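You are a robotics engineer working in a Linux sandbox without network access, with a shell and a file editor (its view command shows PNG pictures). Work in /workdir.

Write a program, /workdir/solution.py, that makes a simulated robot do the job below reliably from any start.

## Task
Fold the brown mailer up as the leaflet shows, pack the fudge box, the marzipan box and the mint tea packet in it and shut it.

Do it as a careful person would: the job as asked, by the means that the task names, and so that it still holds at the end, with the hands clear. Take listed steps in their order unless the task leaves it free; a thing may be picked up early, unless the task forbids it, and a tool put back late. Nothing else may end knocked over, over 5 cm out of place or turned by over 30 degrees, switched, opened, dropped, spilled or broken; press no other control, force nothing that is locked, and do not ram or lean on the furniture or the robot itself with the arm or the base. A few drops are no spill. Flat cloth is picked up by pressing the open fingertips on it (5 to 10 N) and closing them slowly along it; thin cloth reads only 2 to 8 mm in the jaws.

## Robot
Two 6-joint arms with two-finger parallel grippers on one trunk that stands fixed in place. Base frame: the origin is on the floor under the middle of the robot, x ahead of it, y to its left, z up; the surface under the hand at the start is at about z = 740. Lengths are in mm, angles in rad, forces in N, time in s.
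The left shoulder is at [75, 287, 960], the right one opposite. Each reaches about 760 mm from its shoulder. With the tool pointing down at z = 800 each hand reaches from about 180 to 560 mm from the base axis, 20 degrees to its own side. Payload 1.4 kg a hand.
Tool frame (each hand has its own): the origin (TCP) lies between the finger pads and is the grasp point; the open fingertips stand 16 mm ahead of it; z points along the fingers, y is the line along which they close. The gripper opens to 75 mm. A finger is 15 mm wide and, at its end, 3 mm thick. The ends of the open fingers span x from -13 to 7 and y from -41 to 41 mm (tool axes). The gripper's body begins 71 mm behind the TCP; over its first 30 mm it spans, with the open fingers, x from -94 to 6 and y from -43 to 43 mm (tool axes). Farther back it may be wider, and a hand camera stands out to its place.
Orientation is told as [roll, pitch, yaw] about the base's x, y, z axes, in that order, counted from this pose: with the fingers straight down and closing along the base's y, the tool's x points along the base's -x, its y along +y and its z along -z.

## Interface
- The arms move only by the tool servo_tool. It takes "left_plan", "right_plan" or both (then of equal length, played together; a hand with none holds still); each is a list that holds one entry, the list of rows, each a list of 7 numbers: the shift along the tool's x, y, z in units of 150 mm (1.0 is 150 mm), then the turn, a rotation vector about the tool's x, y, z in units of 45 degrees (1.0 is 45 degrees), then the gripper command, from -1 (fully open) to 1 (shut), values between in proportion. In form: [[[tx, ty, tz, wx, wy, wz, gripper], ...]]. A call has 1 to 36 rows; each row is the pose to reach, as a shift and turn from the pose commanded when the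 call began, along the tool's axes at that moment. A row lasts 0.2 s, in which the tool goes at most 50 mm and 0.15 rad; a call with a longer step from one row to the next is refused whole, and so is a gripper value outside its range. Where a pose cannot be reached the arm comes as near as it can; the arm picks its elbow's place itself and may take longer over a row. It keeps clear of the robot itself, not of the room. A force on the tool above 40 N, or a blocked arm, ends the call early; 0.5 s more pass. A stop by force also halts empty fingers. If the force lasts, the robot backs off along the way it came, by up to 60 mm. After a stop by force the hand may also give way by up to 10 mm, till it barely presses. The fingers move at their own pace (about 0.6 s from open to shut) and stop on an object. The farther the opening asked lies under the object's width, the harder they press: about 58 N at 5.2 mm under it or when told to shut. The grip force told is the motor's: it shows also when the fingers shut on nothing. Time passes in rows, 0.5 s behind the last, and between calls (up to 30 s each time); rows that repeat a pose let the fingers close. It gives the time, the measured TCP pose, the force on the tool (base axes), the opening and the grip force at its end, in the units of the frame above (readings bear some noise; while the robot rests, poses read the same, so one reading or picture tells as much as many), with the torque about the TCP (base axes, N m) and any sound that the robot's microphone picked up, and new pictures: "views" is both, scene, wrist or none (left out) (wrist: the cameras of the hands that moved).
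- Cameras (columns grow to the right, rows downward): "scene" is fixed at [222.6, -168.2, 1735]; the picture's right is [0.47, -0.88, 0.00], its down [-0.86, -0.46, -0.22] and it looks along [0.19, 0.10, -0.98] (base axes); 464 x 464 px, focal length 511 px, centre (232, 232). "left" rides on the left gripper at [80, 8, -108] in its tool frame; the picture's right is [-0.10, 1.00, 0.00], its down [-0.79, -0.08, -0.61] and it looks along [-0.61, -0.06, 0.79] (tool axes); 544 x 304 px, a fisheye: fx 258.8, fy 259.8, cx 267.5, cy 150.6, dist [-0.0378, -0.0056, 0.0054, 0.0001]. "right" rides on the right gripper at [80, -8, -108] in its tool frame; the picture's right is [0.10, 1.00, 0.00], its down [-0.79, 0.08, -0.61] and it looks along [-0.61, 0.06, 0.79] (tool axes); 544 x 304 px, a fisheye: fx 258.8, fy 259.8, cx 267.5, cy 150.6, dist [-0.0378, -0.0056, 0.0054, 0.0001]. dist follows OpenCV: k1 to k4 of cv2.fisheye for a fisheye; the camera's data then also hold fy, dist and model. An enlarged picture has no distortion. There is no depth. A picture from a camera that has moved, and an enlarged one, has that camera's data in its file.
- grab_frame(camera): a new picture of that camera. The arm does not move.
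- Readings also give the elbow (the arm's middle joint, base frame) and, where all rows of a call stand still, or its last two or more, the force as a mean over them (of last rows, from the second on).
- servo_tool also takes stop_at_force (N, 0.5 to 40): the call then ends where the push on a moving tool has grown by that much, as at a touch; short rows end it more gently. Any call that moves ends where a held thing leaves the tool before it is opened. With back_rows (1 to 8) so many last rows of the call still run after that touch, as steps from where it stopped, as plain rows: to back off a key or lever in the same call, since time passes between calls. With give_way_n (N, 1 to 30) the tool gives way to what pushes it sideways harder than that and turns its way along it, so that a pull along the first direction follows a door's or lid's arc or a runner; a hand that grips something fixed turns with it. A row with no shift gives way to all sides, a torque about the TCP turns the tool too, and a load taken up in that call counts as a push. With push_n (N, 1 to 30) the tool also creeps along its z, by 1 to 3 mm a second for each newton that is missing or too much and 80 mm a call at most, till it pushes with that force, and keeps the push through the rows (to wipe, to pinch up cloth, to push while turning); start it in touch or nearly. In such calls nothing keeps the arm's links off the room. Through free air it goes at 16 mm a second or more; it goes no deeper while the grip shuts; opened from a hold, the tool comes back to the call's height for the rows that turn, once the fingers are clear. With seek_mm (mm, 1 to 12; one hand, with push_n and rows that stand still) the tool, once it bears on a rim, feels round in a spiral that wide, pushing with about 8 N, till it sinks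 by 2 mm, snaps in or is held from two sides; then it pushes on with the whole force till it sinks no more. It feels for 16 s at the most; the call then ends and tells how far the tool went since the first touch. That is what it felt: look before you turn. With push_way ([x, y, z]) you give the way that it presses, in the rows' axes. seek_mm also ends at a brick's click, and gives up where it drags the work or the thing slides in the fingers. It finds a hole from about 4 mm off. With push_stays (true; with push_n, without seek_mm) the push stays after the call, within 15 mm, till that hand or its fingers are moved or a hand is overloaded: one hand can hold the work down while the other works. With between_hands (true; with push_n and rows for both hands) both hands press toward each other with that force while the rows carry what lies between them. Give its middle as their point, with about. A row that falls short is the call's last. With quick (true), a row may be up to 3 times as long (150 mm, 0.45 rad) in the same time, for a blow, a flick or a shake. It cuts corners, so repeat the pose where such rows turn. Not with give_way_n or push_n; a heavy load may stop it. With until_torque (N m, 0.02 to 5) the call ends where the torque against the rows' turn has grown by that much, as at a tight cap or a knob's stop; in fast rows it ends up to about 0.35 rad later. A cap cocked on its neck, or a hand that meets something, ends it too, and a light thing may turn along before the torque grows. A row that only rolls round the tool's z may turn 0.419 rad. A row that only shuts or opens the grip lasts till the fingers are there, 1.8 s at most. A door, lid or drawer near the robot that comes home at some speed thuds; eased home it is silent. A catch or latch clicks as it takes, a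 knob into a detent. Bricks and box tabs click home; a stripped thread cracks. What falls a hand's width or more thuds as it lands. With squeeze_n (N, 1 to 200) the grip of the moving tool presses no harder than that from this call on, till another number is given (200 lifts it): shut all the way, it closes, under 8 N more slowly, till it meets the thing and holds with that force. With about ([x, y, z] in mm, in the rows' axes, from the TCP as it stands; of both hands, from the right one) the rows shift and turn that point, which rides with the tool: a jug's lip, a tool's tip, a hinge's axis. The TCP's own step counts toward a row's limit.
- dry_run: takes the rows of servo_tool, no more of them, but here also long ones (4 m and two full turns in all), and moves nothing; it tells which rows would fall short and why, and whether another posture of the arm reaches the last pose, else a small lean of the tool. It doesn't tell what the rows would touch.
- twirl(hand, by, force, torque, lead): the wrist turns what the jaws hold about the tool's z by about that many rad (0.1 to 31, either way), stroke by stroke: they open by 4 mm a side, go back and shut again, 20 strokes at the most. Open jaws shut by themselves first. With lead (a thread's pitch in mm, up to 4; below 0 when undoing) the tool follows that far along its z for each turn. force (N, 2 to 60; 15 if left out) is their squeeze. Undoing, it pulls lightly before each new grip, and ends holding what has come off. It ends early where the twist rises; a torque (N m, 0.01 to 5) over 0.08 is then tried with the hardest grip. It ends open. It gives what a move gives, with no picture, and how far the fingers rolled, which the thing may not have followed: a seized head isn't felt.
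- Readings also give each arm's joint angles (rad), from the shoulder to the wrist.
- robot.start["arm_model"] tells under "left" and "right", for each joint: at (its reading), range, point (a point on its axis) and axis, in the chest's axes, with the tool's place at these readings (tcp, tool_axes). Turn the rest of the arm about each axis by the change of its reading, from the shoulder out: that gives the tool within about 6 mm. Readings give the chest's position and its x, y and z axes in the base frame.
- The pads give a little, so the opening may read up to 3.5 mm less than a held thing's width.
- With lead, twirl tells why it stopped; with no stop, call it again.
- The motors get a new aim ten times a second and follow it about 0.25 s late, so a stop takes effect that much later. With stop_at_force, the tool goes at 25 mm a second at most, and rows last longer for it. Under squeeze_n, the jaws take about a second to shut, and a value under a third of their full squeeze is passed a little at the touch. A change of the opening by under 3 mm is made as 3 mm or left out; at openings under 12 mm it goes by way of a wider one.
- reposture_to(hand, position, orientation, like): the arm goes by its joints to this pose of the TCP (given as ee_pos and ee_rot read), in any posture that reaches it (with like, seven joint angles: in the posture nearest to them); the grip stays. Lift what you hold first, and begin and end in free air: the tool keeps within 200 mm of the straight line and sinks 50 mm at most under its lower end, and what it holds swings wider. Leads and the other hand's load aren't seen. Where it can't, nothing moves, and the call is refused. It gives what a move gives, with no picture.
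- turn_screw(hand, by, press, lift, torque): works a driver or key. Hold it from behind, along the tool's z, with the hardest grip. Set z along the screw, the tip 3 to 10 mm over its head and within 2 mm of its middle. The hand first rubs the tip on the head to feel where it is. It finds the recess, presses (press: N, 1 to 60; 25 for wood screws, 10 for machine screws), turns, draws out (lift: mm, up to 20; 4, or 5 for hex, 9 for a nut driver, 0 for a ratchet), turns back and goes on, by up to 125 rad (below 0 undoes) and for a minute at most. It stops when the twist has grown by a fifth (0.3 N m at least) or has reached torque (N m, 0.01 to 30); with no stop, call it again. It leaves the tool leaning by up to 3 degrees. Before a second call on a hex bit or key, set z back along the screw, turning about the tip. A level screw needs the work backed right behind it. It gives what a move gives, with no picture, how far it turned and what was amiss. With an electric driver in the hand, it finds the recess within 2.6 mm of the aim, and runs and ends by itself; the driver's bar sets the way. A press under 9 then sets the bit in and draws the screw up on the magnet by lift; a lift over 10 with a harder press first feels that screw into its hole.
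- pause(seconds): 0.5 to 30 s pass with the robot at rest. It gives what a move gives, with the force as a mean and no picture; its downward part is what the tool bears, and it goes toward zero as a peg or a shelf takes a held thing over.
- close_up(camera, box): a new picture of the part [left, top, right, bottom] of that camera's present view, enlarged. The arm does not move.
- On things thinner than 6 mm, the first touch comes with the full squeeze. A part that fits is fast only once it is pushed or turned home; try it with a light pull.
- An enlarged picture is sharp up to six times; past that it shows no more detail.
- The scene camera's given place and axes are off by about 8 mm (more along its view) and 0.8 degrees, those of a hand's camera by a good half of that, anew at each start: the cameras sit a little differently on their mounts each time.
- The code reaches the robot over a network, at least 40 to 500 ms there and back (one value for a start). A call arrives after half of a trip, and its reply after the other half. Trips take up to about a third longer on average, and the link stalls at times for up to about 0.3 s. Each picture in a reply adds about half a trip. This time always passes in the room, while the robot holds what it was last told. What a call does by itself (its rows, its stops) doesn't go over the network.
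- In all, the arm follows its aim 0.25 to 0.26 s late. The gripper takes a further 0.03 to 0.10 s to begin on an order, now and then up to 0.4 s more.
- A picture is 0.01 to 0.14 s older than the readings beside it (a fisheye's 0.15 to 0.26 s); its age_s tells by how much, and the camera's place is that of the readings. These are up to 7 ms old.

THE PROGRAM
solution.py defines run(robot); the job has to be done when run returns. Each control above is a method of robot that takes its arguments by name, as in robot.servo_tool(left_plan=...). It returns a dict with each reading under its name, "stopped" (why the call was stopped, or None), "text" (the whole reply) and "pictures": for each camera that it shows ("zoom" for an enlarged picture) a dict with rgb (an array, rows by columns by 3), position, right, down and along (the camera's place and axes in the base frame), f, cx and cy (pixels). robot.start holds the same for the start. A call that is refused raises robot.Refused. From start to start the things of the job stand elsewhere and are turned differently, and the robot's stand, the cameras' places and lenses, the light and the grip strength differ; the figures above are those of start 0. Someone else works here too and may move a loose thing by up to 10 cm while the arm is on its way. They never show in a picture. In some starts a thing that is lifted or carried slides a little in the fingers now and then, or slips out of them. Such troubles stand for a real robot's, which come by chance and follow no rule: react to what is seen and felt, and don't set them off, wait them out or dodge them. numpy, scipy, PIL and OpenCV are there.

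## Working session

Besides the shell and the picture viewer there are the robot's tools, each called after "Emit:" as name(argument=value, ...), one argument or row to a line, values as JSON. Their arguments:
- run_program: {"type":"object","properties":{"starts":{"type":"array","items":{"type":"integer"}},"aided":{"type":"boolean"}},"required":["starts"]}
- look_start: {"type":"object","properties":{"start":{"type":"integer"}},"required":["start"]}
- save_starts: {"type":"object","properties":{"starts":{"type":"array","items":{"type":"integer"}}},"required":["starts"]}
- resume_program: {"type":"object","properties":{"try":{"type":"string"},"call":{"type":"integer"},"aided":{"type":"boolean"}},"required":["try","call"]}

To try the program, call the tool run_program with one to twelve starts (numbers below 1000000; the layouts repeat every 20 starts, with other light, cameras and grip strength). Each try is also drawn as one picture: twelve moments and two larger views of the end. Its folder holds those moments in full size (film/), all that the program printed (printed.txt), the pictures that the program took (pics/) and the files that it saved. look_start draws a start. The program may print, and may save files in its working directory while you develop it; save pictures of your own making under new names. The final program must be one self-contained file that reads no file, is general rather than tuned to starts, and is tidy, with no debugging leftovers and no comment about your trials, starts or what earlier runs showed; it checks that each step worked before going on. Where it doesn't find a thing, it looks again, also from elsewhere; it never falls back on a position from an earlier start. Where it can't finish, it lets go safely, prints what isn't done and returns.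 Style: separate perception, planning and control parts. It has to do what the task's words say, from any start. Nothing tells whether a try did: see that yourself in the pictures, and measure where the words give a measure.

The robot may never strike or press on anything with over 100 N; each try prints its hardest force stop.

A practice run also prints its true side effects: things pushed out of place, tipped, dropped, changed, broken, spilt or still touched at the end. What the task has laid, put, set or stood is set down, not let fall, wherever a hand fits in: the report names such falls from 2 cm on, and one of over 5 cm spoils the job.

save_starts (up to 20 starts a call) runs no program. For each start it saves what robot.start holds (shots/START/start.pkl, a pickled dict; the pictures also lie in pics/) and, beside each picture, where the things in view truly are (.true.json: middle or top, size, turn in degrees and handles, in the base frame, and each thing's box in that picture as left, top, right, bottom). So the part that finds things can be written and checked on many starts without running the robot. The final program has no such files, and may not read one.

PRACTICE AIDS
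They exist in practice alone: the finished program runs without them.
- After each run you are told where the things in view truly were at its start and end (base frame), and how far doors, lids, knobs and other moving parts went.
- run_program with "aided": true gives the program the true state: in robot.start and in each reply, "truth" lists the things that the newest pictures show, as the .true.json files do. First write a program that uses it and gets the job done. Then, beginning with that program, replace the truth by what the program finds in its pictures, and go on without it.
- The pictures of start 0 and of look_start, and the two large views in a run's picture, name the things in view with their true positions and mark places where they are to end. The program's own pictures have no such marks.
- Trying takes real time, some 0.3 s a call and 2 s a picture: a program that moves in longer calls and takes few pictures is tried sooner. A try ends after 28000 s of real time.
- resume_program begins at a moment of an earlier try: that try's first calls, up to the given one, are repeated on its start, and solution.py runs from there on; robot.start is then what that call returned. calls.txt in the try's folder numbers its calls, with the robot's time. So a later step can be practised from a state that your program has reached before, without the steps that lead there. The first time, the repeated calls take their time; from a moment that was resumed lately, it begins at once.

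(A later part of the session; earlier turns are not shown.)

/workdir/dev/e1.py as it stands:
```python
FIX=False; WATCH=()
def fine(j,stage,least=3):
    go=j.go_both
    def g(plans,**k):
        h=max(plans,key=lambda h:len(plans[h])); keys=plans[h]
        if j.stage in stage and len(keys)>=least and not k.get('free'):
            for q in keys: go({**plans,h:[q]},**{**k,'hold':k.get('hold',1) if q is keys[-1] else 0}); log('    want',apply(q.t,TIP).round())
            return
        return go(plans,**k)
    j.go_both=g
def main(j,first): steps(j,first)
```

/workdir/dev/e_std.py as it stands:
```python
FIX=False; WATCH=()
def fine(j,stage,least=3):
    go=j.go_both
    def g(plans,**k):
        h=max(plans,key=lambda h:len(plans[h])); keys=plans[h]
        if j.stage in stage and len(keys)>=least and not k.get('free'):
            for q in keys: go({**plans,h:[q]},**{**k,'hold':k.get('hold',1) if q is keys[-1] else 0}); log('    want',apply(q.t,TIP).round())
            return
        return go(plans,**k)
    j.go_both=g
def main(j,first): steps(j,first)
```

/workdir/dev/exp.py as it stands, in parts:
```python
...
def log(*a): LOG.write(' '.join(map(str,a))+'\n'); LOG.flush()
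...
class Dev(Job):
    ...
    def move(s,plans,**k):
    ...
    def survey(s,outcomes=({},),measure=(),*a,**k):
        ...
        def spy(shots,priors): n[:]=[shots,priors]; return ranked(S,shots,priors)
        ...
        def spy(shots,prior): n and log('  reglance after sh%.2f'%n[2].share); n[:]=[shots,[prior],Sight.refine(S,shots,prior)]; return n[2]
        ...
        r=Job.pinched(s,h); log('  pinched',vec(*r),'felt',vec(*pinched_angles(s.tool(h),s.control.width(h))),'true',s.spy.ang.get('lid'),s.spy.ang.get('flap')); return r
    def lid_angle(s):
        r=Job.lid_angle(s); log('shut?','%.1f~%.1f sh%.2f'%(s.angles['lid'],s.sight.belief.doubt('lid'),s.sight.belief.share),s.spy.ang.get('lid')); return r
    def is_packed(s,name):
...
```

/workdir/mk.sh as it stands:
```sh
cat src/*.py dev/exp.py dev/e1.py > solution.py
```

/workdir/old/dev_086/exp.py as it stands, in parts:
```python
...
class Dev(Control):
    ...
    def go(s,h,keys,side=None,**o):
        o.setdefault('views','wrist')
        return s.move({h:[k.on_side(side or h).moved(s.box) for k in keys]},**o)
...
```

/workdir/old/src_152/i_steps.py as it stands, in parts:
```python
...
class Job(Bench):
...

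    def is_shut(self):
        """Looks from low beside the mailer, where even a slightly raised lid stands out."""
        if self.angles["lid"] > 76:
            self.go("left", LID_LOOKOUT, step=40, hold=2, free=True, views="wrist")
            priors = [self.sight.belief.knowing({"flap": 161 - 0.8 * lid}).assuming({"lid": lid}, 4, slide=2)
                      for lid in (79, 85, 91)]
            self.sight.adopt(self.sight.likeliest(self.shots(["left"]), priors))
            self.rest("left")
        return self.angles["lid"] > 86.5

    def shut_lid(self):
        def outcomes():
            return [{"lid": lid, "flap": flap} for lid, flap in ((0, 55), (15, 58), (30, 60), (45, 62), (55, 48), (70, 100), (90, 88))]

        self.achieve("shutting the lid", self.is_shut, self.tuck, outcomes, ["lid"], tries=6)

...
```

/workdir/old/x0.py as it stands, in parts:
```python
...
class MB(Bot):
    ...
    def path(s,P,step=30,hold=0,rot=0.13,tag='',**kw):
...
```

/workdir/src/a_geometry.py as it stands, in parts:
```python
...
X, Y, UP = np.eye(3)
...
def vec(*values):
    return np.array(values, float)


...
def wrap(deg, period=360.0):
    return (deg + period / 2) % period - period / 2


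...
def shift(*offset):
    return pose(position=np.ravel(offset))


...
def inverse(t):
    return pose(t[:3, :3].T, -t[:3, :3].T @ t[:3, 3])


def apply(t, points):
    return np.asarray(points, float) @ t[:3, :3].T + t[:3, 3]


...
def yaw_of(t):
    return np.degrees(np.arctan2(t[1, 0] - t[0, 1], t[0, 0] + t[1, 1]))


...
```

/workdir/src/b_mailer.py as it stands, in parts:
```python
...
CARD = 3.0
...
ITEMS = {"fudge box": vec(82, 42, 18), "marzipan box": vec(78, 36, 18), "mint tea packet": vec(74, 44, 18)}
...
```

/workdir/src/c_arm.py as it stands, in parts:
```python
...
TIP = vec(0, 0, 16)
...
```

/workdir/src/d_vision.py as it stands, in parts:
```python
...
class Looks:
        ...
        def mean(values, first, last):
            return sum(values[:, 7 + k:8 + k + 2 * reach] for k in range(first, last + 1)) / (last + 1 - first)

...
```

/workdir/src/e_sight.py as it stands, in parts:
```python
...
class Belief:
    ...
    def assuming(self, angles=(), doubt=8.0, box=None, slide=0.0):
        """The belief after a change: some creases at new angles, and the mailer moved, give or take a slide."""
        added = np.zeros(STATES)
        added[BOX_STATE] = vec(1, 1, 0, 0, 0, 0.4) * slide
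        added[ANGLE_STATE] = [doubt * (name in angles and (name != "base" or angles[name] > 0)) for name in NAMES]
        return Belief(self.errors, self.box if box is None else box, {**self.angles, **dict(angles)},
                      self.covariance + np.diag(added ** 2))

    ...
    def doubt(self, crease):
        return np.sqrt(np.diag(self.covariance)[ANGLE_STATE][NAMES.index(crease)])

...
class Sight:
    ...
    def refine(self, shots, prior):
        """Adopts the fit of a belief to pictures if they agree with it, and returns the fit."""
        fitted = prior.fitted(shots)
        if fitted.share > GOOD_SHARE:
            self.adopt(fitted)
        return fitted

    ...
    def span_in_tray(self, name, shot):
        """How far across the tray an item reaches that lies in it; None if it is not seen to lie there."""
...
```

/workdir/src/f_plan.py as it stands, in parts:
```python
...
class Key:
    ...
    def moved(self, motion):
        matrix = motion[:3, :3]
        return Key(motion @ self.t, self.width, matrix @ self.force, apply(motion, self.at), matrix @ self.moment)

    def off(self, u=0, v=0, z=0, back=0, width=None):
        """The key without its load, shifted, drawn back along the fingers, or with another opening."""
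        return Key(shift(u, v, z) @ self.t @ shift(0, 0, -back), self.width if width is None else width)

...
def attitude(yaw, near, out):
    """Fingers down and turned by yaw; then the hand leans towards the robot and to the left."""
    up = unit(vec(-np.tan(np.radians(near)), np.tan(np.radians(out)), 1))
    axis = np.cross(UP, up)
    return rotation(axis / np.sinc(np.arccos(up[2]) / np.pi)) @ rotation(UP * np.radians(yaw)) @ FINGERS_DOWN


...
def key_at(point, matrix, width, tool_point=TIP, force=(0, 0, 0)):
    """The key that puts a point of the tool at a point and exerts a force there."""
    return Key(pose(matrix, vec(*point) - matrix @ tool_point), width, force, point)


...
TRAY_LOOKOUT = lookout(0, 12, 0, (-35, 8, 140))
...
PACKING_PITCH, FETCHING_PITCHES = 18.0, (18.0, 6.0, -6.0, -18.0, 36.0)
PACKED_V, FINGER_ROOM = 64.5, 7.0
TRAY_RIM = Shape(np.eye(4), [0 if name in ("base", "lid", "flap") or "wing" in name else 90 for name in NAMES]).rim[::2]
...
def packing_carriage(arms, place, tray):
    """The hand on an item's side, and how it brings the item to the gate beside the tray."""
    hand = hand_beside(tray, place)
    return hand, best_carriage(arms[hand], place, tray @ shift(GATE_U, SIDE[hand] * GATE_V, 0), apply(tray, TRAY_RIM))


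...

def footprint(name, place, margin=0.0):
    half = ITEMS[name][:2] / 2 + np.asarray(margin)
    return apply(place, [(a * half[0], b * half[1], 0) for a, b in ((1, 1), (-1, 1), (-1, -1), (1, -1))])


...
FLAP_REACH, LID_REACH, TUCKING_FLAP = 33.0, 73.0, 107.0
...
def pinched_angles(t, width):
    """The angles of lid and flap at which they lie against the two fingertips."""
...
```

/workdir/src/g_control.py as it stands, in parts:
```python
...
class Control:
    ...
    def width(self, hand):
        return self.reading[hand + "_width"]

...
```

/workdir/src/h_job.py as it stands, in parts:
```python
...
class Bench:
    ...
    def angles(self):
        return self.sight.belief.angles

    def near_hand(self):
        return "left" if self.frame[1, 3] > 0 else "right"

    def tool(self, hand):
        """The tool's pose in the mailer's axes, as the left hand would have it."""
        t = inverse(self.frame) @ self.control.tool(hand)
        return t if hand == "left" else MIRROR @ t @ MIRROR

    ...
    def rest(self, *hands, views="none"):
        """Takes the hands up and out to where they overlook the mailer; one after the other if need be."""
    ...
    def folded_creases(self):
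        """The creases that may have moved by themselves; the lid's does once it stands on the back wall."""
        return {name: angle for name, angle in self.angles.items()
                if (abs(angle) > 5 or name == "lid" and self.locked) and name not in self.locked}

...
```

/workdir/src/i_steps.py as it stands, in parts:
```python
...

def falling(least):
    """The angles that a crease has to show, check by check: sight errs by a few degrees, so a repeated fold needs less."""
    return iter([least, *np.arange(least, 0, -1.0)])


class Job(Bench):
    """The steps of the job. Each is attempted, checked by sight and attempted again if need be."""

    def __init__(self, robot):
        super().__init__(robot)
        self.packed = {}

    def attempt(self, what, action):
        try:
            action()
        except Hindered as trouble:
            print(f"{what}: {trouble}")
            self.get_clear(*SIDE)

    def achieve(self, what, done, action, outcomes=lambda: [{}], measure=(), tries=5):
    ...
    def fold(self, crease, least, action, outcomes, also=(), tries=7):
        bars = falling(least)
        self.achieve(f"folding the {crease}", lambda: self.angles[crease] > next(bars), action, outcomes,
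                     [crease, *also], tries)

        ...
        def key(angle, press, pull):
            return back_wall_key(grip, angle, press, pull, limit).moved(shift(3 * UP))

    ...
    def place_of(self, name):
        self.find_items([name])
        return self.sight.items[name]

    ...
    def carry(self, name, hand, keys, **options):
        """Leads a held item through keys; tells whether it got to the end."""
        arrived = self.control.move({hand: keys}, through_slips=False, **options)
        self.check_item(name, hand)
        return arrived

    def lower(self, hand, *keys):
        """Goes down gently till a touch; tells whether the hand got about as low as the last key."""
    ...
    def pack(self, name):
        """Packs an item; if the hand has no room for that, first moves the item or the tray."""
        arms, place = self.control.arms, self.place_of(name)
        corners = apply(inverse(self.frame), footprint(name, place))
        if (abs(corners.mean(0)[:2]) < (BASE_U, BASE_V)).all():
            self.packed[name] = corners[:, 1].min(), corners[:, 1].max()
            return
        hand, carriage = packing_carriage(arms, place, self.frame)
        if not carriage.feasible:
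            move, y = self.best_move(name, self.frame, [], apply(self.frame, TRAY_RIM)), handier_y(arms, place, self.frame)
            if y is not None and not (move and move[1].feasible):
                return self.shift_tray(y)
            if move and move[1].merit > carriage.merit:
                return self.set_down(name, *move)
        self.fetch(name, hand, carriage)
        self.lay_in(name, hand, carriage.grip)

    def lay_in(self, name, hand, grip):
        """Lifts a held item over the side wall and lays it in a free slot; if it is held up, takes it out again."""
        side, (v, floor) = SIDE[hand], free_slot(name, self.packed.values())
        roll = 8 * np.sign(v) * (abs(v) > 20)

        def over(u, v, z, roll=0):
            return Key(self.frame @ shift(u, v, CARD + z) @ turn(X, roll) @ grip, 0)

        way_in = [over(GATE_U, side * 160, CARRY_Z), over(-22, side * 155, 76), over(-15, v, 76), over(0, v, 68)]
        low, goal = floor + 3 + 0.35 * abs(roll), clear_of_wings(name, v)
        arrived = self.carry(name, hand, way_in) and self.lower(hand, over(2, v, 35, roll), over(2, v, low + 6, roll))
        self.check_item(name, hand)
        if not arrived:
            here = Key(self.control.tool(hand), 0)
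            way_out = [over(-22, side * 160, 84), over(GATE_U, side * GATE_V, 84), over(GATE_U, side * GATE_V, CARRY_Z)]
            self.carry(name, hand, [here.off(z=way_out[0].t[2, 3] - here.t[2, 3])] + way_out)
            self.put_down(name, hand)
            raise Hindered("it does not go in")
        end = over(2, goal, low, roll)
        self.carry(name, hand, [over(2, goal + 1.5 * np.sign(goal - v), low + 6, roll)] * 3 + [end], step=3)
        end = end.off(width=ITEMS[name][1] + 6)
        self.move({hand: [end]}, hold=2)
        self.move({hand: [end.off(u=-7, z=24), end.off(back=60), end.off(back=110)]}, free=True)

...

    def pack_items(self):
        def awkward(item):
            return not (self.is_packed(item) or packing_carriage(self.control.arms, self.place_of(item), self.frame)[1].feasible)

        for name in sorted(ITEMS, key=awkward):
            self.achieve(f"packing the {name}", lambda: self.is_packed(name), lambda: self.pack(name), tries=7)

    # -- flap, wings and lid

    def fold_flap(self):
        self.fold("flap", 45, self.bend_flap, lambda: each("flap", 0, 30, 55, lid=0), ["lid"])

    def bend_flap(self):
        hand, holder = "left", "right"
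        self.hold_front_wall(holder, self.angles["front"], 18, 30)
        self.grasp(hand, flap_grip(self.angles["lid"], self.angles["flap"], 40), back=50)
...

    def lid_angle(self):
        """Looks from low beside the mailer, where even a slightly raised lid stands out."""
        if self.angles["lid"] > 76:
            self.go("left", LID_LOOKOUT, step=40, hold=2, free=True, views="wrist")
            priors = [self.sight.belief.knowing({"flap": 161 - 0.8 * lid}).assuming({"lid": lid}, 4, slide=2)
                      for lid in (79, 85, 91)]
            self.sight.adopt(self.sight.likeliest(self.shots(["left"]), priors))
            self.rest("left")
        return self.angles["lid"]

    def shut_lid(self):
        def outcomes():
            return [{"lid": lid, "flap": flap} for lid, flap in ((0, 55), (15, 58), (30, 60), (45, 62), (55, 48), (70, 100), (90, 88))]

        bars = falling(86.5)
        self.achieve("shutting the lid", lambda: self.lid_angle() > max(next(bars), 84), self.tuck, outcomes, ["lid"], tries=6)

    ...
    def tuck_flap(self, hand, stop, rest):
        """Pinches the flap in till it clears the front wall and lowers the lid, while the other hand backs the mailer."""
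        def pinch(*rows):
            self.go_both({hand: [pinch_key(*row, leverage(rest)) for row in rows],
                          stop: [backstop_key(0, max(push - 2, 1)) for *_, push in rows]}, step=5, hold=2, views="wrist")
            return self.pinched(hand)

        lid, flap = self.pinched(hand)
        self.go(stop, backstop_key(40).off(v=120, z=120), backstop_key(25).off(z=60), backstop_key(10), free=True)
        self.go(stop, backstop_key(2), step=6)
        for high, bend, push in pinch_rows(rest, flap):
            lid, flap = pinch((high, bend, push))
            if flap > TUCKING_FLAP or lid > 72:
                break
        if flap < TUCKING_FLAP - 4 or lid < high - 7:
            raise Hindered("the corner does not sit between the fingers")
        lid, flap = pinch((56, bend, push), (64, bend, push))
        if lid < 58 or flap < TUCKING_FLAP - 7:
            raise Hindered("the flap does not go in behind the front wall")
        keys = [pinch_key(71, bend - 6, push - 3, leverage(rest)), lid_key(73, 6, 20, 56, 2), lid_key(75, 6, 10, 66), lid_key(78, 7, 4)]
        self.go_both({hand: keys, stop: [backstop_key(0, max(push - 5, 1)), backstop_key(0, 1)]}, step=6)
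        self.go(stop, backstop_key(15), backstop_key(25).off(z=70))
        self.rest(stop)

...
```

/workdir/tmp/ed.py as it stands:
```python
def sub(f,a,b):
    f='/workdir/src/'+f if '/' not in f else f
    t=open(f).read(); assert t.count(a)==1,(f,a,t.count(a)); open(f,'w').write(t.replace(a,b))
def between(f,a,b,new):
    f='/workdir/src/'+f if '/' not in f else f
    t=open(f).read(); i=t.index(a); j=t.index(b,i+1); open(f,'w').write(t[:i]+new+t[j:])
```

```bash
cd /workdir; ./sm 157 | sed -e 's/EASED [lr] [-0-9.]* [a-z_]* [0-9]*//g' -e "s/HARD [lr] [-0-9.]* ('[a-z_]*', [0-9]*)//g" | tr -s ' ' | cut -c1-600; grep -h HARD runs/157*/log.txt | awk '{print $2,$4,$5}' | sort | uniq -c | sort -rn | head -20
```

```text
--- 157_start41 [0] [1] @15 @23 [2] @35 Lbe=19 @46 Lbe=90 [3] @58 Rbe=18 @69 Rbe=89 [4] @82 back=24 @95 back=35 [5] @99 front=1 base=35 @108 front=81 base=1 [6] @123n4 Lfe=85 [7] @138n4 Rfe=84 [8] @141n4 Lfe=85 @167 Lout=88 Ltop:84/79 Lin:96/100 Rbe:90/85 [9] @168 Rfe=83 Rbe:89/85 @189 Rout=93 [10] @201 packed? fudg [20 63.4] (array([0., 42., 12]), '-1', 0) @215 packed? marz [-23.5 14.5] (array([-3., -5., 12]), '0', 0) @229 packed? mint [-67.1 -20.9] (array([1., -44., 12]), '2', 0) [11] @245sh0.85 flap=57 lid=3 [12] @259n4 Rwing=100 [13] @271 Lwing=100 [14] shut? -1.4~1.1 sh0.87 -0.3 @291n6 li
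END stage 14 cpu 47 calls 293 {'Lfe': 90
--- 157_start43 [0] [1] @15 @24 @33 @41 [2] @53 Lbe=18 @64 Lbe=90 [3] @76 Rbe=1 @88 Rbe=17 @99 Rbe=89 [4] @112 back=22 @125 back=34 [5] @129 front=0 base=34 @138 front=82 base=1 [6] @153n4 Lfe=85 [7] @168n4 Rfe=84 [8] @169 Lfe=84 @184 back=38 @209 Lout=89 Lin:96/100 [9] @210 Rfe=83 @231 Rout=92 [10] @243 packed? fudg [21.2 64.2] (array([-3., 42., 12]), '-1', 0) @257 packed? marz [-25.4 12.7] (array([-5., -7., 12]), '-1', 0) @271 packed? mint [-68.7 -23.2] (array([2., -47., 12]), '0', 0) [11] @287sh0.81 flap=57 lid=2 [12] @301n4sh0.77 Rwing=101 [13] @313sh0.83 Lwing=100 [14] shut? -0.7~1.1 sh0.
 !! shutting the lid: the flap does not go in behind the front wall
 @326 lid=36 flap:60/65 shut? 36.4~0.6 sh0.86 34.3 
 !! shutting the lid: row 5 (left hand): limit at 47 N 
 @345 lid=81 flap:101/97 shut? 81.0~0.8 sh0.92 80.9 
 !! shutting the lid: row 14 (left hand): limit at 45 N 
 @352 lid=81 flap:100/96 shut? 81.4~0.8 sh0.96 81.1 @360 lid=85 Rwing:100/116 flap:100/94 shut? 85.1~1.2 sh0.96 85.4 
END stage 14 cpu 56 calls 362 {'Rin': 99
--- 157_start44 [0] [1] @15 @23 [2] @35 Lbe=5 @47 Lbe=22 @58 Lbe=87 [3] @70 Rbe=19 @81 Rbe=88 [4] @94 back=24 @107 back=38 [5] @111 front=1 base=36 @120 front=81 base=1 [6] @135n4 Lfe=82 [7] @150n4 Rfe=85 [8] @151 Rfe=84 @177 Rout=91 [9] @181n6 Lfe=80 @201 Lout=89 [10] @213 packed? fudg [21.4 66.6] (array([-4., 44., 12]), '1', 0) @227 packed? mint [-29.8 13.2] (array([3., -10., 12]), '-1', 0) @238 @250 packed? marz [-65.8 -27.4] (array([2., -46., 12]), '-1', 0) [11] @266sh0.85 flap=57 lid=4 [12] @278 Rwing=99 [13] @290 Lwing=97 [14] shut? -0.8~1.1 sh0.87 -0.6 @309n4 lid=85 lid:85/92 flap:100/8
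END stage 14 cpu 46 calls 311 {'Lout': 9
--- 157_start45 [0] [1] @14 [2] @26 Lbe=19 @37 Lbe=88 [3] @49 Rbe=1 @61 Rbe=3 @73 Rbe=28 @84 Rbe=89 [4] @97 back=24 @110 back=38 [5] @114 front=0 base=38 @123 front=80 base=3 [6] @138n4 Lfe=83 [7] @153n4 Rfe=84 [8] @154 Lfe=81 @179 Lout=92 [9] @180 Rfe=84 @201 Rout=92 [10] @213 packed? fudg [20.9 63.5] (array([-7., 41., 12]), '-1', 0) @227 packed? marz [-23.8 14.1] (array([-4., -6., 12]), '-2', 0) @241 packed? mint [-65.1 -20.2] (array([5., -43., 12]), '1', 0) [11] @257sh0.85 flap=55 lid=3 [12] @272n6sh0.85 Rwing=99 [13] @284 Lwing=100 [14] shut? -2.0~1.0 sh0.87 -0.6 @303n4 lid=85 lid:85/92 fl
END stage 14 cpu 49 calls 305 {'Rin': 98
--- 157_start46 [0] [1] @15 @23 [2] @35 Lbe=2 @47 Lbe=23 @58 Lbe=89 [3] @70 Rbe=19 @81 Rbe=89 [4] @94 back=23 @107 back=36 [5] @111 front=0 base=36 @120 front=82 base=1 [6] @135n4 Lfe=85 [7] @150n4 Rfe=83 [8] @153n4 Lfe=84 @178 Lout=92 Rbe:89/86 [9] @179 Rfe=82 @202sh0.85 Rout=93 [10] @214 packed? fudg [22.3 65.8] (array([-5., 43., 12]), '-1', 0) @228 packed? marz [-23 15.9] (array([-3., -5., 12]), '0', 0) @242 packed? mint [-66.1 -20.2] (array([2., -44., 12]), '2', 0) [11] @258sh0.81 flap=55 lid=3 [12] @272n4sh0.83 Rwing=98 [13] @286n4sh0.85 Lwing=99 [14] shut? -1.2~0.7 sh0.85 -1.4 @305n4 lid
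END stage 14 cpu 48 calls 307 {'Lfe': 90
--- 157_start50 [0] [1] @15 @23 [2] @35 Lbe=19 @46 Lbe=89 [3] @58 Rbe=18 @69 Rbe=91 [4] @82 back=24 @95 back=38 [5] @99 front=0 base=37 @108 front=82 base=2 [6] @123n4 Lfe=85 [7] @136 Rfe=84 [8] @139n4 Lfe=85 @163 Lout=93 front:88/83 Lin:96/100 [9] @164 Rfe=83 front:88/83 @185 Rout=92 [10] @197 packed? marz [25 62.5] (array([-0., 44., 12]), '1', 0) 
 !! packing the mint tea packet: the fingers do not get down beside it
 @205 
 !! packing the mint tea packet: it is not where it was
 @208 @220 packed? mint [-24 19.4] (array([-2., -4., 12]), '0', 0) @231 @243 packed? fudg [-67.8 -22.7] (array([-2., -47., 12]), '1', 0) [11] @259 flap=57 lid=1 [12] @273n4sh0.85 Rwing=101 [13] @285 Lwing=100 [14] shut? -3.2~1.0 sh0.94 -1.8 @305n4 lid=85 lid:85/92 flap:100/88 shut? 88.7~1.0 sh0.96 91.5 
END stage 14 cpu 45 calls 307 {'front': 
--- 157_start51 [0] [1] @14 [2] @26 Lbe=18 @37 Lbe=90 [3] @49 Rbe=18 @60 Rbe=89 [4] @73 back=24 @86 back=33 @99 back=36 [5] @103 front=0 base=36 @112 front=82 base=1 [6] @125 Lfe=83 [7] @138 Rfe=83 [8] @139 Lfe=83 @162 Lout=92 [9] @163 Rfe=83 @184 Rout=93 [10] 
 !! packing the fudge box: it is not in the hand
 @192 packed? fudg False (array([101., 219., 9]), '1', 0) 
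 !! packing the fudge box: it is not in the hand
 @203 packed? fudg False (array([101., 216., 9]), '1', 0) @219 packed? fudg [20.5 63.6] (array([-2., 41., 12]), '1', 0) @233 packed? marz [-23.2 14.6] (array([-2., -5., 12]), '0', 0) @247 packed? mint [-67.7 -22.5] (array([1., -46., 12]), '0', 0) [11] @263 flap=56 lid=3 [12] @277n4 Rwing=101 Rwing:101/97 [13] @289 Lwing=100 [14] shut? -2.2~1.0 sh0.87 -0.8 @309n4 lid=85 lid:85/92 flap:100/88 shut? 88.3~1.1 sh0.95 91.5 
END stage 14 cpu 39 calls 311 {'Lout': 9
     15 r ('grasp', 1471)
      7 r ('fetch', 1985)
      7 l ('draw_lid_down', 2174)
      3 r ('fetch', 1991)
      2 r ('grasp', 1473)
      2 r ('grasp', 1472)
      2 r ('fetch', 1996)
      2 l ('grasp', 1471)
      1 r ('slide_blank', 1705)
```

```bash
cd /workdir; ./lg 157_start43 200 14-14 | grep -v -E "EASED|HARD" | head -75
```

```text
--- 157_start43
== 14 shut the lid
shut? -0.7~1.1 sh0.83 0.3
314 L[82 4 201] F[-1 1 1] w54 lid=-2
 glance sh0.88/26 [1 -1 0] d[-2 0]-0.1
315 L[-29 8 126] F[4 -1 2] w54 flap=78 lid=46
 pinched [48.1 77.1] felt [48.6 73.4] true 46.4 78.2
316 R[73 8 49] F[-5 -1 3] w0
317 R[66 7 45] F[9 2 -4] w0
318 L[-20 6 116] F[-6 4 3] w57 R[66 7 46] F[8 0 -4] w0 M[366 25]1 flap=94 lid=49
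 pinched [50 92.6] felt [49.9 92.5] true 48.7 94.0
319 L[-20 5 114] F[3 -2 3] w54 R[66 7 46] F[3 1 -3] w0 flap=98
 pinched [50.7 94.8] felt [51.1 95.3] true 49.9 98.0
320 L[-18 6 112] F[-3 2 0] w52 R[66 7 46] F[8 0 -4] w0 flap=106 lid=51
 pinched [52.4 105.1] felt [50.4 105.1] true 50.9 105.9
321 L[-17 6 111] F[2 -2 2] w48 R[65 7 46] F[10 1 -3] w0 flap=113
 pinched [53 111.6] felt [51.3 111.7] true 51.7 113.0
322 L[-30 7 87] F[2 -3 0] w48 R[65 7 46] F[9 1 -4] w0 flap=110 lid=68
 pinched [69.2 93.2] felt [68.8 106.7] true 68.3 109.9
323 L[-29 6 208] F[0 1 -4] w75 M[360 24]1 flap=65 lid=34
!! shutting the lid: the flap does not go in behind the front wall
324 L[-47 43 257] F[0 -1 -4] w75 M[359 24]1
325 R[69 -53 80] F[0 0 -3] w24 M[352 26]3
326 L[-41 211 174] F[-1 0 0] w75 R[-40 -210 176] F[5 0 0] w75
S@326 n2 sh0.86 lid=36~0.6 d[-1 -1]-0.6 flap:60/65
shut? 36.4~0.6 sh0.86 34.3
327 L[-11 7 171] F[-1 1 3] w75
 glance sh0.94/40 [3 -2 0] d[-4 1]-0.5
328 L[-26 7 115] F[4 -2 1] w75 M[353 26]3 flap=76 lid=50
 pinched [51.4 74.8] felt [48.4 81.7] true 50.4 76.3
329 R[73 9 54] F[0 0 2] w0
330 R[69 9 45] F[8 2 -2] w0 flap=78
331 L[-27 7 110] F[3 -2 1] w66 R[66 9 44] F[10 1 -2] w0 M[351 26]3 flap=84 lid=55
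 pinched [56 81.5] felt [52.4 87.1] true 54.7 84.0
332 L[-27 7 108] F[3 -3 1] w64 R[66 9 44] F[9 3 -4] w0 flap=90
 pinched [56.8 87.2] felt [52.9 92.4] true 55.4 89.9
333 L[-24 8 105] F[1 -2 0] w60 R[66 9 44] F[10 2 -2] w0 M[351 25]3 flap=98
 pinched [57 96.6] felt [53.1 100.7] true 56.2 98.5
334 L[-22 8 103] F[1 -1 0] w56 R[65 9 44] F[8 0 -3] w0 flap=108 lid=57
 pinched [58.4 102.8] felt [53.1 108.7] true 56.9 107.9
335 L[-20 8 102] F[1 -2 1] w52 R[64 9 44] F[11 1 -1] w0 M[350 25]3 flap=116
 pinched [58.8 104.8] felt [53.5 114.3] true 57.7 115.5
336 L[-22 8 99] F[-2 -2 2] w48 R[64 8 44] F[5 0 1] w0 M[351 25]3 lid=60
 pinched [60.6 107.2] felt [57.1 116.2] true 60.0 115.5
337 L[-30 9 77] F[-5 2 9] w47 R[64 8 44] F[6 1 1] w0 M[350 25]3 lid=75
 pinched [74.9 115.5] felt [72 114.6] true 74.8 115.5
338 L[-48 6 76] F[-2 2 4] w75 R[64 8 43] F[-1 0 0] w0 M[334 23]5 flap=99 lid=78
339 R[93 8 110] F[-1 1 -4] w0 M[333 23]5
340 R[-46 -206 171] F[5 1 0] w75 M[332 23]5
341 L[-50 7 73] F[-8 11 35] w74 lid=80
342 L[-48 5 79] F[-3 6 19] w75 row 5 (left hand): limit at 47 N (the readings are from afte M[333 23]5 flap=96
343 L[-49 4 202] F[1 0 -3] w75
!! shutting the lid: stopped in row 5 (left hand): the force on the tool passed its limit at 47 N (the readings are from after the stop); the commanded pose is now the measured one
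344 L[-45 43 256] F[-1 -1 -3] w75
345 L[-33 213 176] F[0 0 3] w75 R[-48 -207 174] F[5 0 1] w75
S@345 n2 sh0.94 lid=81~0.7 d[0 1]0.1 flap:101/97
346 L[-34 138 82] F[1 0 2] w75
347 L[-21 211 173] F[-4 0 -1] w75
shut? 81.0~0.8 sh0.92 80.9
348 L[-51 6 123] F[0 0 2] w75
 glance sh0.81/61 [3 -1 0] d[-4 1]-0.4
349 L[-52 1 84] F[5 -4 1] w75 row 14 (left hand): limit at 45 N (the readings are from aft M[344 11]6 Rwing=102
350 L[-58 6 205] F[0 2 -3] w75 M[340 14]5
!! shutting the lid: stopped in row 14 (left hand): the force on the tool passed its limit at 45 N (the readings are from after the stop); the commanded pose is now the measured one
351 L[-54 46 261] F[1 -2 -1] w75
352 L[-25 215 174] F[-1 0 1] w75 R[-57 -206 175] F[5 0 0] w75
S@352 n2 sh0.97 lid=81~0.8 d[-1 1]0.6 flap:100/96
353 L[-32 141 82] F[0 1 2] w75
354 L[-19 212 172] F[-4 1 -1] w75
shut? 81.4~0.8 sh0.96 81.1
355 L[-50 3 121] F[0 0 2] w75
 glance sh0.75/56 [3 0 0] d[-3 1]0.2
356 L[-48 -3 77] F[-6 7 27] w74 M[357 -5]5 lid=82
357 L[-51 0 72] F[-2 3 28] w75 Rwing=112 flap=94 lid=85
358 L[-47 -5 79] F[-3 4 8] w75 Rwing=116
```

```bash
cd /workdir; ./lg 157_start50 170 10-10 | grep -v -E "EASED" | sed -n 14,48p; ./lg 157_start51 170 10-10 | grep -v EASED | head -36
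```

```text
196 R[-49 33 109] F[0 0 -3] w41
197 L[-38 213 173] F[-5 -1 -2] w75 R[-56 -211 172] F[3 1 0] w74
S@197 n2 sh0.94 d[-2 -1]1.0
198 L[-34 9 124] F[-5 4 -1] w75
199 L[-38 218 172] F[-5 -1 -2] w75
packed? marz [25 62.5] (array([-0., 44., 12]), '1', 0)
fetch mint [-4 1] -2 at [607 -172] yaw 3 merit 1.16 pitch 18 to [367 -124]
HARD r -0.02 ('fetch', 1985)
200 R[182 -263 89] F[-2 0 3] w74
201 R[198 -269 47] F[-12 -2 0] w70
202 R[201 -267 18] F[-3 -1 4] w69 row 6 (right hand): the force on the tool changed by as much
203 R[201 -267 15] F[2 -2 18] w69
!! packing the mint tea packet: the fingers do not get down beside it
204 R[180 -269 66] F[10 1 -1] w75
205 L[-40 214 173] F[4 1 0] w75 R[-62 -207 173] F[5 2 1] w75
S@205 n2 sh0.93 d[-1 -2]0.7
fetch mint [-15 -53] -1 at [612 -175] yaw 5 merit 1.16 pitch 18 to [367 -125]
HARD r -0.04 ('fetch', 1985)
206 R[191 -265 88] F[1 0 2] w75
!! packing the mint tea packet: it is not where it was
207 R[171 -264 147] F[8 1 -1] w75
208 L[-42 214 173] F[1 2 -1] w75 R[-64 -211 175] F[5 2 1] w75
S@208 n2 sh0.93 d[-1 -2]0.8
fetch mint [0 -2] 0 at [627 -124] yaw 6 merit 1.04 pitch 18 to [368 -125]
HARD r -0.15 ('fetch', 1985)
209 R[210 -215 91] F[-11 -3 -2] w75
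HARD r -0.00 ('fetch', 1991)
210 R[215 -217 45] F[-12 -2 0] w70
211 R[217 -217 3] F[6 2 4] w70
212 R[221 -215 3] F[10 2 2] w43/10
213 R[218 -216 25] F[-4 -1 -3] w43/10
214 R[-45 -205 26] F[4 2 -3] w43/10
215 R[-17 -2 70] F[-6 -7 -1] w43/10
216 R[-16 -3 12] F[0 2 2] w43/10
217 R[-15 -4 9] F[-2 -1 4] w43/10
--- 157_start51
== 10 pack the items
fetch fudg [2 -3] 0 at [538 246] yaw -6 merit 1.13 pitch 18 to [344 221]
185 L[144 225 86] F[0 1 2] w75
186 L[153 225 46] F[-6 0 1] w68
187 L[155 225 5] F[1 0 3] w68
188 L[157 225 4] F[5 -1 2] w41/7
189 L[155 225 28] F[0 0 -4] w41/7
190 L[-8 208 30] F[3 -1 -2] w11 row 8 (left hand): the held thing left the tool; the command
!! packing the fudge box: it is not in the hand
191 L[-28 209 95] F[1 1 -3] w35
192 L[-37 214 174] F[-5 0 -1] w75 R[-58 -209 174] F[-4 -1 0] w75
S@192 n2 sh0.92 d[0 -1]-0.1
193 L[-32 6 125] F[-5 5 0] w75
194 L[-39 215 171] F[1 0 -3] w75
packed? fudg False (array([101., 219., 9]), '1', 0)
195 L[64 257 175] F[-6 0 0] w75 R[37 -261 174] F[-7 0 -1] w75
196 L[-38 214 171] F[6 0 1] w75 R[-59 -209 172] F[0 1 -2] w75
fetch fudg [4 0] -1 at [473 243] yaw 3 merit 1.14 pitch 18 to [345 222]
197 L[79 218 87] F[-1 1 2] w75
198 L[86 216 47] F[0 1 3] w68
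199 L[87 216 4] F[-1 0 4] w68
200 L[88 217 3] F[-2 1 -1] w41/10
201 L[88 217 28] F[1 0 -1] w22 row 3 (left hand): the held thing left the tool; the command
!! packing the fudge box: it is not in the hand
202 L[68 217 94] F[2 -1 -1] w46
203 L[-38 214 173] F[-4 0 -2] w75 R[-59 -209 173] F[5 1 0] w75
S@203 n2 sh0.93 d[0 -2]-0.2
204 L[-32 7 125] F[-5 5 -1] w75
205 L[-38 214 172] F[-2 0 -2] w75
packed? fudg False (array([101., 216., 9]), '1', 0)
206 L[63 257 174] F[-7 1 -2] w75 R[38 -261 174] F[-7 0 -2] w75
207 L[-37 215 172] F[5 -1 2] w75 R[-59 -209 173] F[6 0 2] w75
fetch fudg [4 1] -1 at [474 241] yaw 3 merit 1.14 pitch 18 to [345 221]
208 L[79 217 87] F[-1 1 3] w75
209 L[86 216 48] F[-2 2 2] w68
```

```bash
cd /workdir; sed -n 1,100p src/e_sight.py; grep -n "def spot_items" -A48 src/e_sight.py | cut -d- -f2-
```

```text
# ---------------------------------------------------------------- perception: the items

def block_outline(frame, size, view, swell):
    """The outline of a block that stands on a frame's origin, in a camera's axes; blur makes it swell or shrink."""
    eye = inverse(frame)[:3, 3] - UP * size[2] / 2
    places, directions = [np.zeros((0, 3))], [np.zeros((0, 3))]
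    for a, b, c in ((0, 1, 2), (1, 2, 0), (2, 0, 1)):
        for sign_a, sign_b in ((1, 1), (1, -1), (-1, 1), (-1, -1)):
            if (eye[a] * sign_a > size[a] / 2) != (eye[b] * sign_b > size[b] / 2):
                ends = np.zeros((2, 3))
                ends[:, a], ends[:, b], ends[:, c] = sign_a, sign_b, (-1, 1)
                points, along = polyline((ends + UP) * size / 2, 3)
                places.append(points)
                directions.append(along)
    points = apply(frame, np.vstack(places))
    outward, extent = across(points, np.vstack(directions) @ frame[:3, :3].T)
    outward *= np.sign(((points - apply(frame, UP * size[2] / 2)) * outward).sum(1))[:, None]
    shown = view.shows(view.pixels(points))
    slopes = np.column_stack([rigid_slopes(points, outward, frame), np.ones(len(points))])
    return Outline((points + swell * outward)[shown], outward[shown], slopes[shown], 6 * extent[shown])


def item_blobs(name, view, camera, floor):
    """Rough poses of the patches that have an item's colour and no more than about its size."""
    length, width, height = ITEMS[name]
    mask = cv2.morphologyEx((view.items[name] > 0.5).astype(np.uint8), cv2.MORPH_CLOSE, np.ones((5, 5), np.uint8))
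    for contour in cv2.findContours(mask, cv2.RETR_EXTERNAL, cv2.CHAIN_APPROX_NONE)[0]:
        rays = view.rays(contour[:, 0].astype(float)) @ camera[:3, :3].T
        if len(rays) < 30 or rays[:, 2].max() > -0.25:
            continue
        spots = (camera[:3, 3] + rays * (floor + 0.6 * height - camera[2, 3]) / rays[:, 2:])[:, :2].astype(np.float32)
        centre, sides, yaw = cv2.minAreaRect(spots)
        if 0.3 * length * width < cv2.contourArea(spots) and max(sides) < length + 35 and min(sides) < width + 35:
            for quarter in (0, 90):
                yield shift(*centre, floor) @ turn(UP, yaw + quarter)


def find_item(name, view, camera, floor=TABLE_Z):
    """The pose of an item in a view and how well it fits; None if it does not show clearly."""
    closed = cv2.morphologyEx(view.items[name], cv2.MORPH_CLOSE, np.ones((7, 7), np.uint8))
    looks = Looks(view, closed, view.dark * (1 - closed), [view.red, view.yellow])
    found = []
    for guess in item_blobs(name, view, camera, floor):
        place = inverse(camera) @ guess
        fit = Fit([looks], lambda x: [block_outline(place @ twist(x), ITEMS[name], view, x[6])],
                  np.diag(vec(8, 8, 1, 0.2, 0.2, 12, 1.2) ** 2))
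        variance = np.diag(fit.covariance)[[0, 1, 5]].max()
        if fit.share > 0.6 and variance < 16:
            found.append((fit.share - variance / 40, guess @ twist(fit.x[:6] * (1, 1, 0, 0, 0, 1))))
    return max(found, key=lambda pair: pair[0], default=None)


# ---------------------------------------------------------------- perception: the free table

class Ground:
    """A map of the free table: plain ground that reaches to the blank with no edge between, and what lies on it."""

    CELL = 5.0
    XS, YS = np.arange(150, 750, CELL), np.arange(-550, 550, CELL)

    def __init__(self, blank, sightings):
        points = np.stack(np.meshgrid(self.XS, self.YS, [TABLE_Z], indexing="ij"), -1).reshape(-1, 3)
        self.free, votes = self.cells(blank, 15), 0
        beside = (self.cells(blank, 25) & ~self.cells(blank, 10)).ravel()
        for view, camera in sightings:
            pixels = view.pixels(apply(inverse(camera), points))
            shown, patches = view.shows(pixels), np.zeros(len(points), int)
            patches[shown] = view.plain_patches()[tuple(np.int32(pixels[shown]).T[::-1])]
            votes += (patches > 0) & (np.bincount(patches, beside)[patches] >= 8)
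        self.free |= votes.reshape(self.free.shape) >= 2

    def cells(self, polygons, margin=0):
        mask = np.zeros((len(self.XS), len(self.YS)), np.uint8)
        for polygon in polygons:
            cv2.fillPoly(mask, [np.int32(np.round((polygon[:, 1::-1] - (self.YS[0], self.XS[0])) / self.CELL))], 1)
        return ndimage.distance_transform_edt(mask == 0) * self.CELL <= margin

    def add(self, polygons):
        self.free = ndimage.binary_closing(self.free | self.cells(polygons, 12), iterations=4)

    def share_free(self, polygon):
        return self.free[self.cells([polygon])].mean()

    def middle(self, y):
        """The middle of the free table's width where the mailer is worked, or as near to it as 60 mm from y."""
        free = self.YS[self.free[(self.XS > 290) & (self.XS < 450)].mean(0) > 0.4]
        return np.clip((free.min(initial=y) + free.max(initial=y)) / 2, y - 60, y + 60)


# ---------------------------------------------------------------- perception: what is believed

ARM_DOUBT = vec(1.5, 1.5, 1.5, 2.2, 2.2, 2.5, 0.4, 0.4, 0.7, 0.5, 5, 8, 5)
ARM_SAG = vec(0, 0, 0, 0, 0, 0, 0, 0, 0.8, 1.4, 0, 0, 0)
PICTURE_DOUBT = vec(0.8, 0.8, 0.5, 0.25, 0.25, 0.25)
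ARM_STATE = {"left": np.s_[0:13], "right": np.s_[13:26]}
BOX_STATE, ANGLE_STATE = np.s_[26:32], np.s_[32:49]
STATES = 49
GOOD_SHARE, SURE_SHARE = 0.7, 0.85
278:    def spot_items(self, shots, names, floor=TABLE_Z):
        """Notes where the named items show in the pictures; tells whether all of them did."""
        complete = True
        for name in names:
            found = [find_item(name, shot.view, shot.camera(self.belief.errors), floor) for shot in shots]
            if any(found):
                self.items[name] = max(filter(None, found), key=lambda pair: pair[0])[1]
            complete &= any(found)
        return complete

    def span_in_tray(self, name, shot):
        """How far across the tray an item reaches that lies in it; None if it is not seen to lie there."""
        eye = inverse(self.belief.box) @ shot.camera(self.belief.errors)
        mask = cv2.morphologyEx((shot.view.items[name] > 0.5).astype(np.uint8), cv2.MORPH_OPEN, np.ones((3, 3), np.uint8))
        patches = ndimage.label(ndimage.maximum_filter(mask, 5))[0][mask > 0]
        rays = shot.view.rays(np.argwhere(mask)[:, ::-1].astype(float)) @ eye[:3, :3].T
        spots = (eye[:3, 3] + rays * (CARD + ITEMS[name][2] - eye[2, 3]) / rays[:, 2:])[:, :2]
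        inside = (abs(spots) < (BASE_U, BASE_V)).all(1)
        largest = patches == np.bincount(patches[inside], minlength=1).argmax()
        if (largest & inside).sum() > max(300, 0.9 * largest.sum()):
            return tuple(np.percentile(spots[largest & inside, 1], (1, 99)))
        return None
```

```bash
cd /workdir; grep -h "^shut?" runs/15[0-7]*/log.txt runs/14[5-9]*/log.txt | awk '$NF>70' | sed 's/shut? //; s/True //; s/False //' | tr '\n' ';'; echo; grep -h "^packed?" runs/15[2-7]*/log.txt | grep -v False | sed 's/array//; s/packed? //' | awk '{printf "%s; ", $0}' | cut -c1-2500
```

```text
87.7~1.2 sh0.95 91.5;88.4~1.0 sh0.90 91.5;88.5~1.0 sh0.89 91.5;85.1~2.5 sh0.90 91.5;86.6~2.1 sh0.91 91.5;87.7~1.2 sh0.92 91.5;88.3~1.2 sh0.94 91.5;89.0~1.0 sh0.96 91.5;88.6~1.1 sh0.93 91.5;88.6~1.0 sh0.88 91.5;81.0~0.8 sh0.92 80.9;81.4~0.8 sh0.96 81.1;85.1~1.2 sh0.96 85.4;88.6~1.2 sh0.90 91.5;89.0~1.1 sh0.92 91.5;88.5~1.0 sh0.95 91.5;88.7~1.0 sh0.96 91.5;88.3~1.1 sh0.95 91.5;88.9~1.1 sh0.93 91.5;88.4~1.1 sh0.85 91.2;88.6~1.2 sh0.90 91.5;87.7~1.1 sh0.97 91.5;87.7~1.0 sh0.97 91.5;88.7~1.1 sh0.91 91.5;
fudg [19.5 64.2] (([ 0., 43., 12.]), '1', 0); mint [-31.5  11.8] (([  3., -11.,  12.]), '-1', 0); marz [-65.9 -25.2] (([  1., -47.,  12.]), '0', 0); fudg [21.5 65.1] (([-0., 43., 12.]), '-1', 0); marz [-22.   16.1] (([-3., -4., 12.]), '1', 0); mint [-70.2 -24.4] (([  4., -48.,  12.]), '1', 0); mint [19.1 61.8] (([ 5., 41., 12.]), '-1', 0); fudg [-31.8  11.8] (([ -1., -12.,  12.]), '0', 0); marz [-71.5 -29.4] (([  2., -51.,  12.]), '1', 0); fudg [19.1 64.6] (([-1., 43., 12.]), '-2', 0); mint [-30.3  12.7] (([ 2., -9., 12.]), '0', 0); marz [-67.3 -28.8] (([  1., -48.,  12.]), '-1', 0); fudg [22.4 65.2] (([-2., 43., 12.]), '0', 0); marz [-19.9  18.2] (([-2., -2., 12.]), '0', 0);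 mint [-64.8 -20.9] (([  2., -44.,  12.]), '0', 0); fudg [21.5 64.9] (([-4., 42., 12.]), '0', 0); marz [-22.7  15.4] (([-2., -5., 12.]), '-1', 0); mint [-64.5 -18.9] (([  6., -43.,  12.]), '2', 0); fudg [21.4 65.5] (([-2., 43., 12.]), '0', 0); marz [-22.6  16.1] (([-2., -4., 12.]), '0', 0); mint [-68.3 -22. ] (([ -2., -46.,  12.]), '1', 0); fudg [21.1 65.1] (([-1., 42., 12.]), '0', 0); marz [-22.3  15.7] (([-1., -5., 12.]), '1', 0); mint [-67.1 -21.9] (([  3., -46.,  12.]), '0', 0); fudg [20.  63.4] (([ 0., 42., 12.]), '-1', 0); marz [-23.5  14.5] (([-3., -5., 12.]), '0', 0); mint [-67.1 -20.9] (([  1., -44.,  12.]), '2', 0); fudg [21.2 64.2] (([-3., 42., 12.]), '-1', 0); marz [-25.4  12.7] (([-5., -7., 12.]), '-1', 0); mint [-68.7 -23.2] (([  2., -47.,  12.]), '0', 0); fudg [21.4 66.6] (([-4., 44., 12.]), '1', 0); mint [-29.8  13.2] (([  3., -10.,  12.]), '-1', 0); marz [-65.8 -27.4] (([  2., -46.,  12.]), '-1', 0); fudg [20.9 63.5] (([-7., 41., 12.]), '-1', 0); marz [-23.8  14.1] (([-4., -6., 12.]), '-2', 0); mint [-65.1 -20.2] (([  5., -43.,  12.]), '1', 0); fudg [22.3 65.8] (([-5., 43., 12.]), '-1', 0); marz [-23.   15.9] (([-3., -5., 12.]), '0', 0); mint [-66.1 -20.2] (([  2., -44.,  12.]), '2', 0); marz [25.  62.5] (([-0., 44., 12.]), '1', 0); mint [-24.   19.4] (([-2., -4., 12.]), '0', 0); fudg [-67.8 -22.7] (([ -2., -47.,  12.]), '1', 0); fudg [20.5 63.6] (([-2., 41., 12.]), '1', 0); marz [-23.2  14.6] (([-2., -5., 12.]), '0', 0); mint [-67.7 -22.5] (([  1., -46.,  12.]), '0', 0); 
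```

```bash
cd /workdir; python3 - <<'EOF'
import sys; sys.path.insert(0,'tmp')
from ed import *
f='src/i_steps.py'
between(f,'def falling(least):','class Job(Bench):','')
sub(f,'''        bars = falling(least)
        self.achieve(f"folding the {crease}"''','''        """Works a crease till it shows an angle. Sight errs by a few degrees, so each repeat needs one degree less."""
        bars = iter([least, *range(least, 0, -1)])
        self.achieve(f"folding the {crease}"''')
sub(f,'    def lid_angle(self):','    def is_shut(self):')
sub(f,'''            self.rest("left")
        return self.angles["lid"]
''','''            self.rest("left")
        return self.angles["lid"] + min(self.sight.belief.doubt("lid"), 3) > 87.4
''')
sub(f,'''        bars = falling(86.5)
        self.achieve("shutting the lid", lambda: self.lid_angle() > max(next(bars), 84), self.tuck, outcomes, ["lid"], tries=6)''','''        self.achieve("shutting the lid", self.is_shut, self.tuck, outcomes, ["lid"], tries=6)''')
sub('dev/exp.py','''    def lid_angle(s):
        r=Job.lid_angle(s);''','''    def is_shut(s):
        r=Job.is_shut(s);''')
sub(f,'''        lid, flap = pinch((56, bend, push), (64, bend, push))
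        if lid < 58 or flap < TUCKING_FLAP - 7:''','''        lid, _ = pinch((56, bend, push), (64, bend, push))
        if lid < 58 or pinched_angles(self.tool(hand), self.control.width(hand))[1] < TUCKING_FLAP - 7:''')
between(f,'''        end = over(2, goal, low, roll)
''','''    # -- flap, wings and lid''','''        self.slide_across(hand, over(2, goal, low + 6, roll))
        end = over(2, goal, low, roll)
        self.carry(name, hand, [end], step=3)
        end = end.off(width=ITEMS[name][1] + 6)
        self.move({hand: [end]}, hold=2)
        self.move({hand: [end.off(u=-7, z=24), end.off(back=60), end.off(back=110)]}, free=True)

    def slide_across(self, hand, key, **options):
        """Leads the fingertips across the tray to a key, and makes up for what the joints' friction holds back."""
        across, lead = self.frame[:3, 1], 0.0
        for _ in range(4):
            self.control.move({hand: [key.moved(shift(lead * across))]}, step=3, hold=2, through_slips=False, **options)
            short = (apply(key.t, TIP) - apply(self.control.tool(hand), TIP)) @ across
            if abs(short) < 1:
                return
            lead = np.clip(lead + short, -12, 12)

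    def look_into_tray(self):
        """Notes where the items lie in the tray that are not known to lie elsewhere."""
        hand = self.near_hand()
        self.go(hand, TRAY_LOOKOUT, step=45, hold=2, free=True, views="wrist")
        shots = self.shots([hand])
        self.sight.refine(shots, self.sight.belief.assuming(self.folded_creases(), 2, slide=2))
        spans = {name: self.sight.span_in_tray(name, shots[0]) for name in ITEMS if name not in self.sight.items}
        self.packed.update({name: span for name, span in spans.items() if span})
        self.rest(hand)

    def is_packed(self, name):
        if name not in self.packed and name not in self.sight.items:
            self.look_into_tray()
        return name in self.packed

    def draw_in(self, name):
        """Drags a packed item by its top away from the side wall, where a wing of the lid would land on it."""
        v, way = np.mean(self.packed[name]), -overhang(self.packed[name])
        hand, press = "left" if v > 0 else "right", 5

        def on_top(v, z, press=0):
            return item_top_key(v, ITEMS[name][2] + z, press).moved(self.frame)

        self.move({hand: [on_top(v, 110), on_top(v, 60)]}, free=True)
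        self.lower(hand, on_top(v, 10))
        self.move({hand: [on_top(v, 2, press)]}, step=4, hold=4, push_n=press)
        felt = apply(inverse(self.frame) @ self.control.tool(hand), TIP)[1]
        self.slide_across(hand, on_top(felt + way, 2, press), push_n=press)
        self.move({hand: [on_top(felt + way, 10), on_top(felt + way, 110)]}, free=True)

    def pack_items(self):
        def awkward(item):
            return not (self.is_packed(item) or packing_carriage(self.control.arms, self.place_of(item), self.frame)[1].feasible)

        for name in sorted(ITEMS, key=awkward):
            self.achieve(f"packing the {name}", lambda: self.is_packed(name), lambda: self.pack(name), tries=7)
        for _ in range(4):
            name = max(ITEMS, key=lambda name: abs(overhang(self.packed[name])))
            if abs(overhang(self.packed[name])) > OVERHANG:
                self.attempt(f"drawing the {name} in", lambda: self.draw_in(name))
                self.survey()
                self.look_into_tray()

''')
sub(f,'''            self.packed[name] = corners[:, 1].min(), corners[:, 1].max()
            return''','''            self.packed[name] = corners[:, 1].min(), corners[:, 1].max()
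            del self.sight.items[name]
            return''')
f='src/f_plan.py'
sub(f,'PACKED_V, FINGER_ROOM = 64.5, 7.0','PACKED_V, OVERHANG, FINGER_ROOM = 63.5, 4.0, 7.0')
sub(f,'''def footprint(name''','''def overhang(span):
    """How far a packed item reaches out under a wing, to the left or (below 0) to the right."""
    return max(span[1] - PACKED_V, 0) + min(span[0] + PACKED_V, 0)


def item_top_key(v, height, press):
    """Shut fingertips on an item in the tray; the hand leans away from the nearer side wall."""
    return key_at((-8, v, CARD + height), attitude(0, PACKING_PITCH, -v / 6), 0, force=-press * UP)


def footprint(name''')
EOF
cp dev/e_std.py dev/e1.py; cat >> dev/e1.py <<'EOF'
def main(j,first):
    j.stage=10; j.look_into_tray()
    def show(): log('spans',{n[:4]:vec(*s) for n,s in j.packed.items()},[(apply(inverse(j.spy.tbox),t['centre']).round(),round(wrap(t['yaw']-yaw_of(j.spy.tbox),180))) for t in j.spy.items.values()])
    show(); j.pack_items(); show()
EOF
sh mk.sh; ./lg 157_start43 170 10-10 | grep -E "^S@"
```

```text
S@243 n2 sh0.94 d[-3 -1]0.3
S@257 n2 sh0.95 d[-3 1]0.8
S@271 n2 sh0.94 d[-3 2]0.8
```

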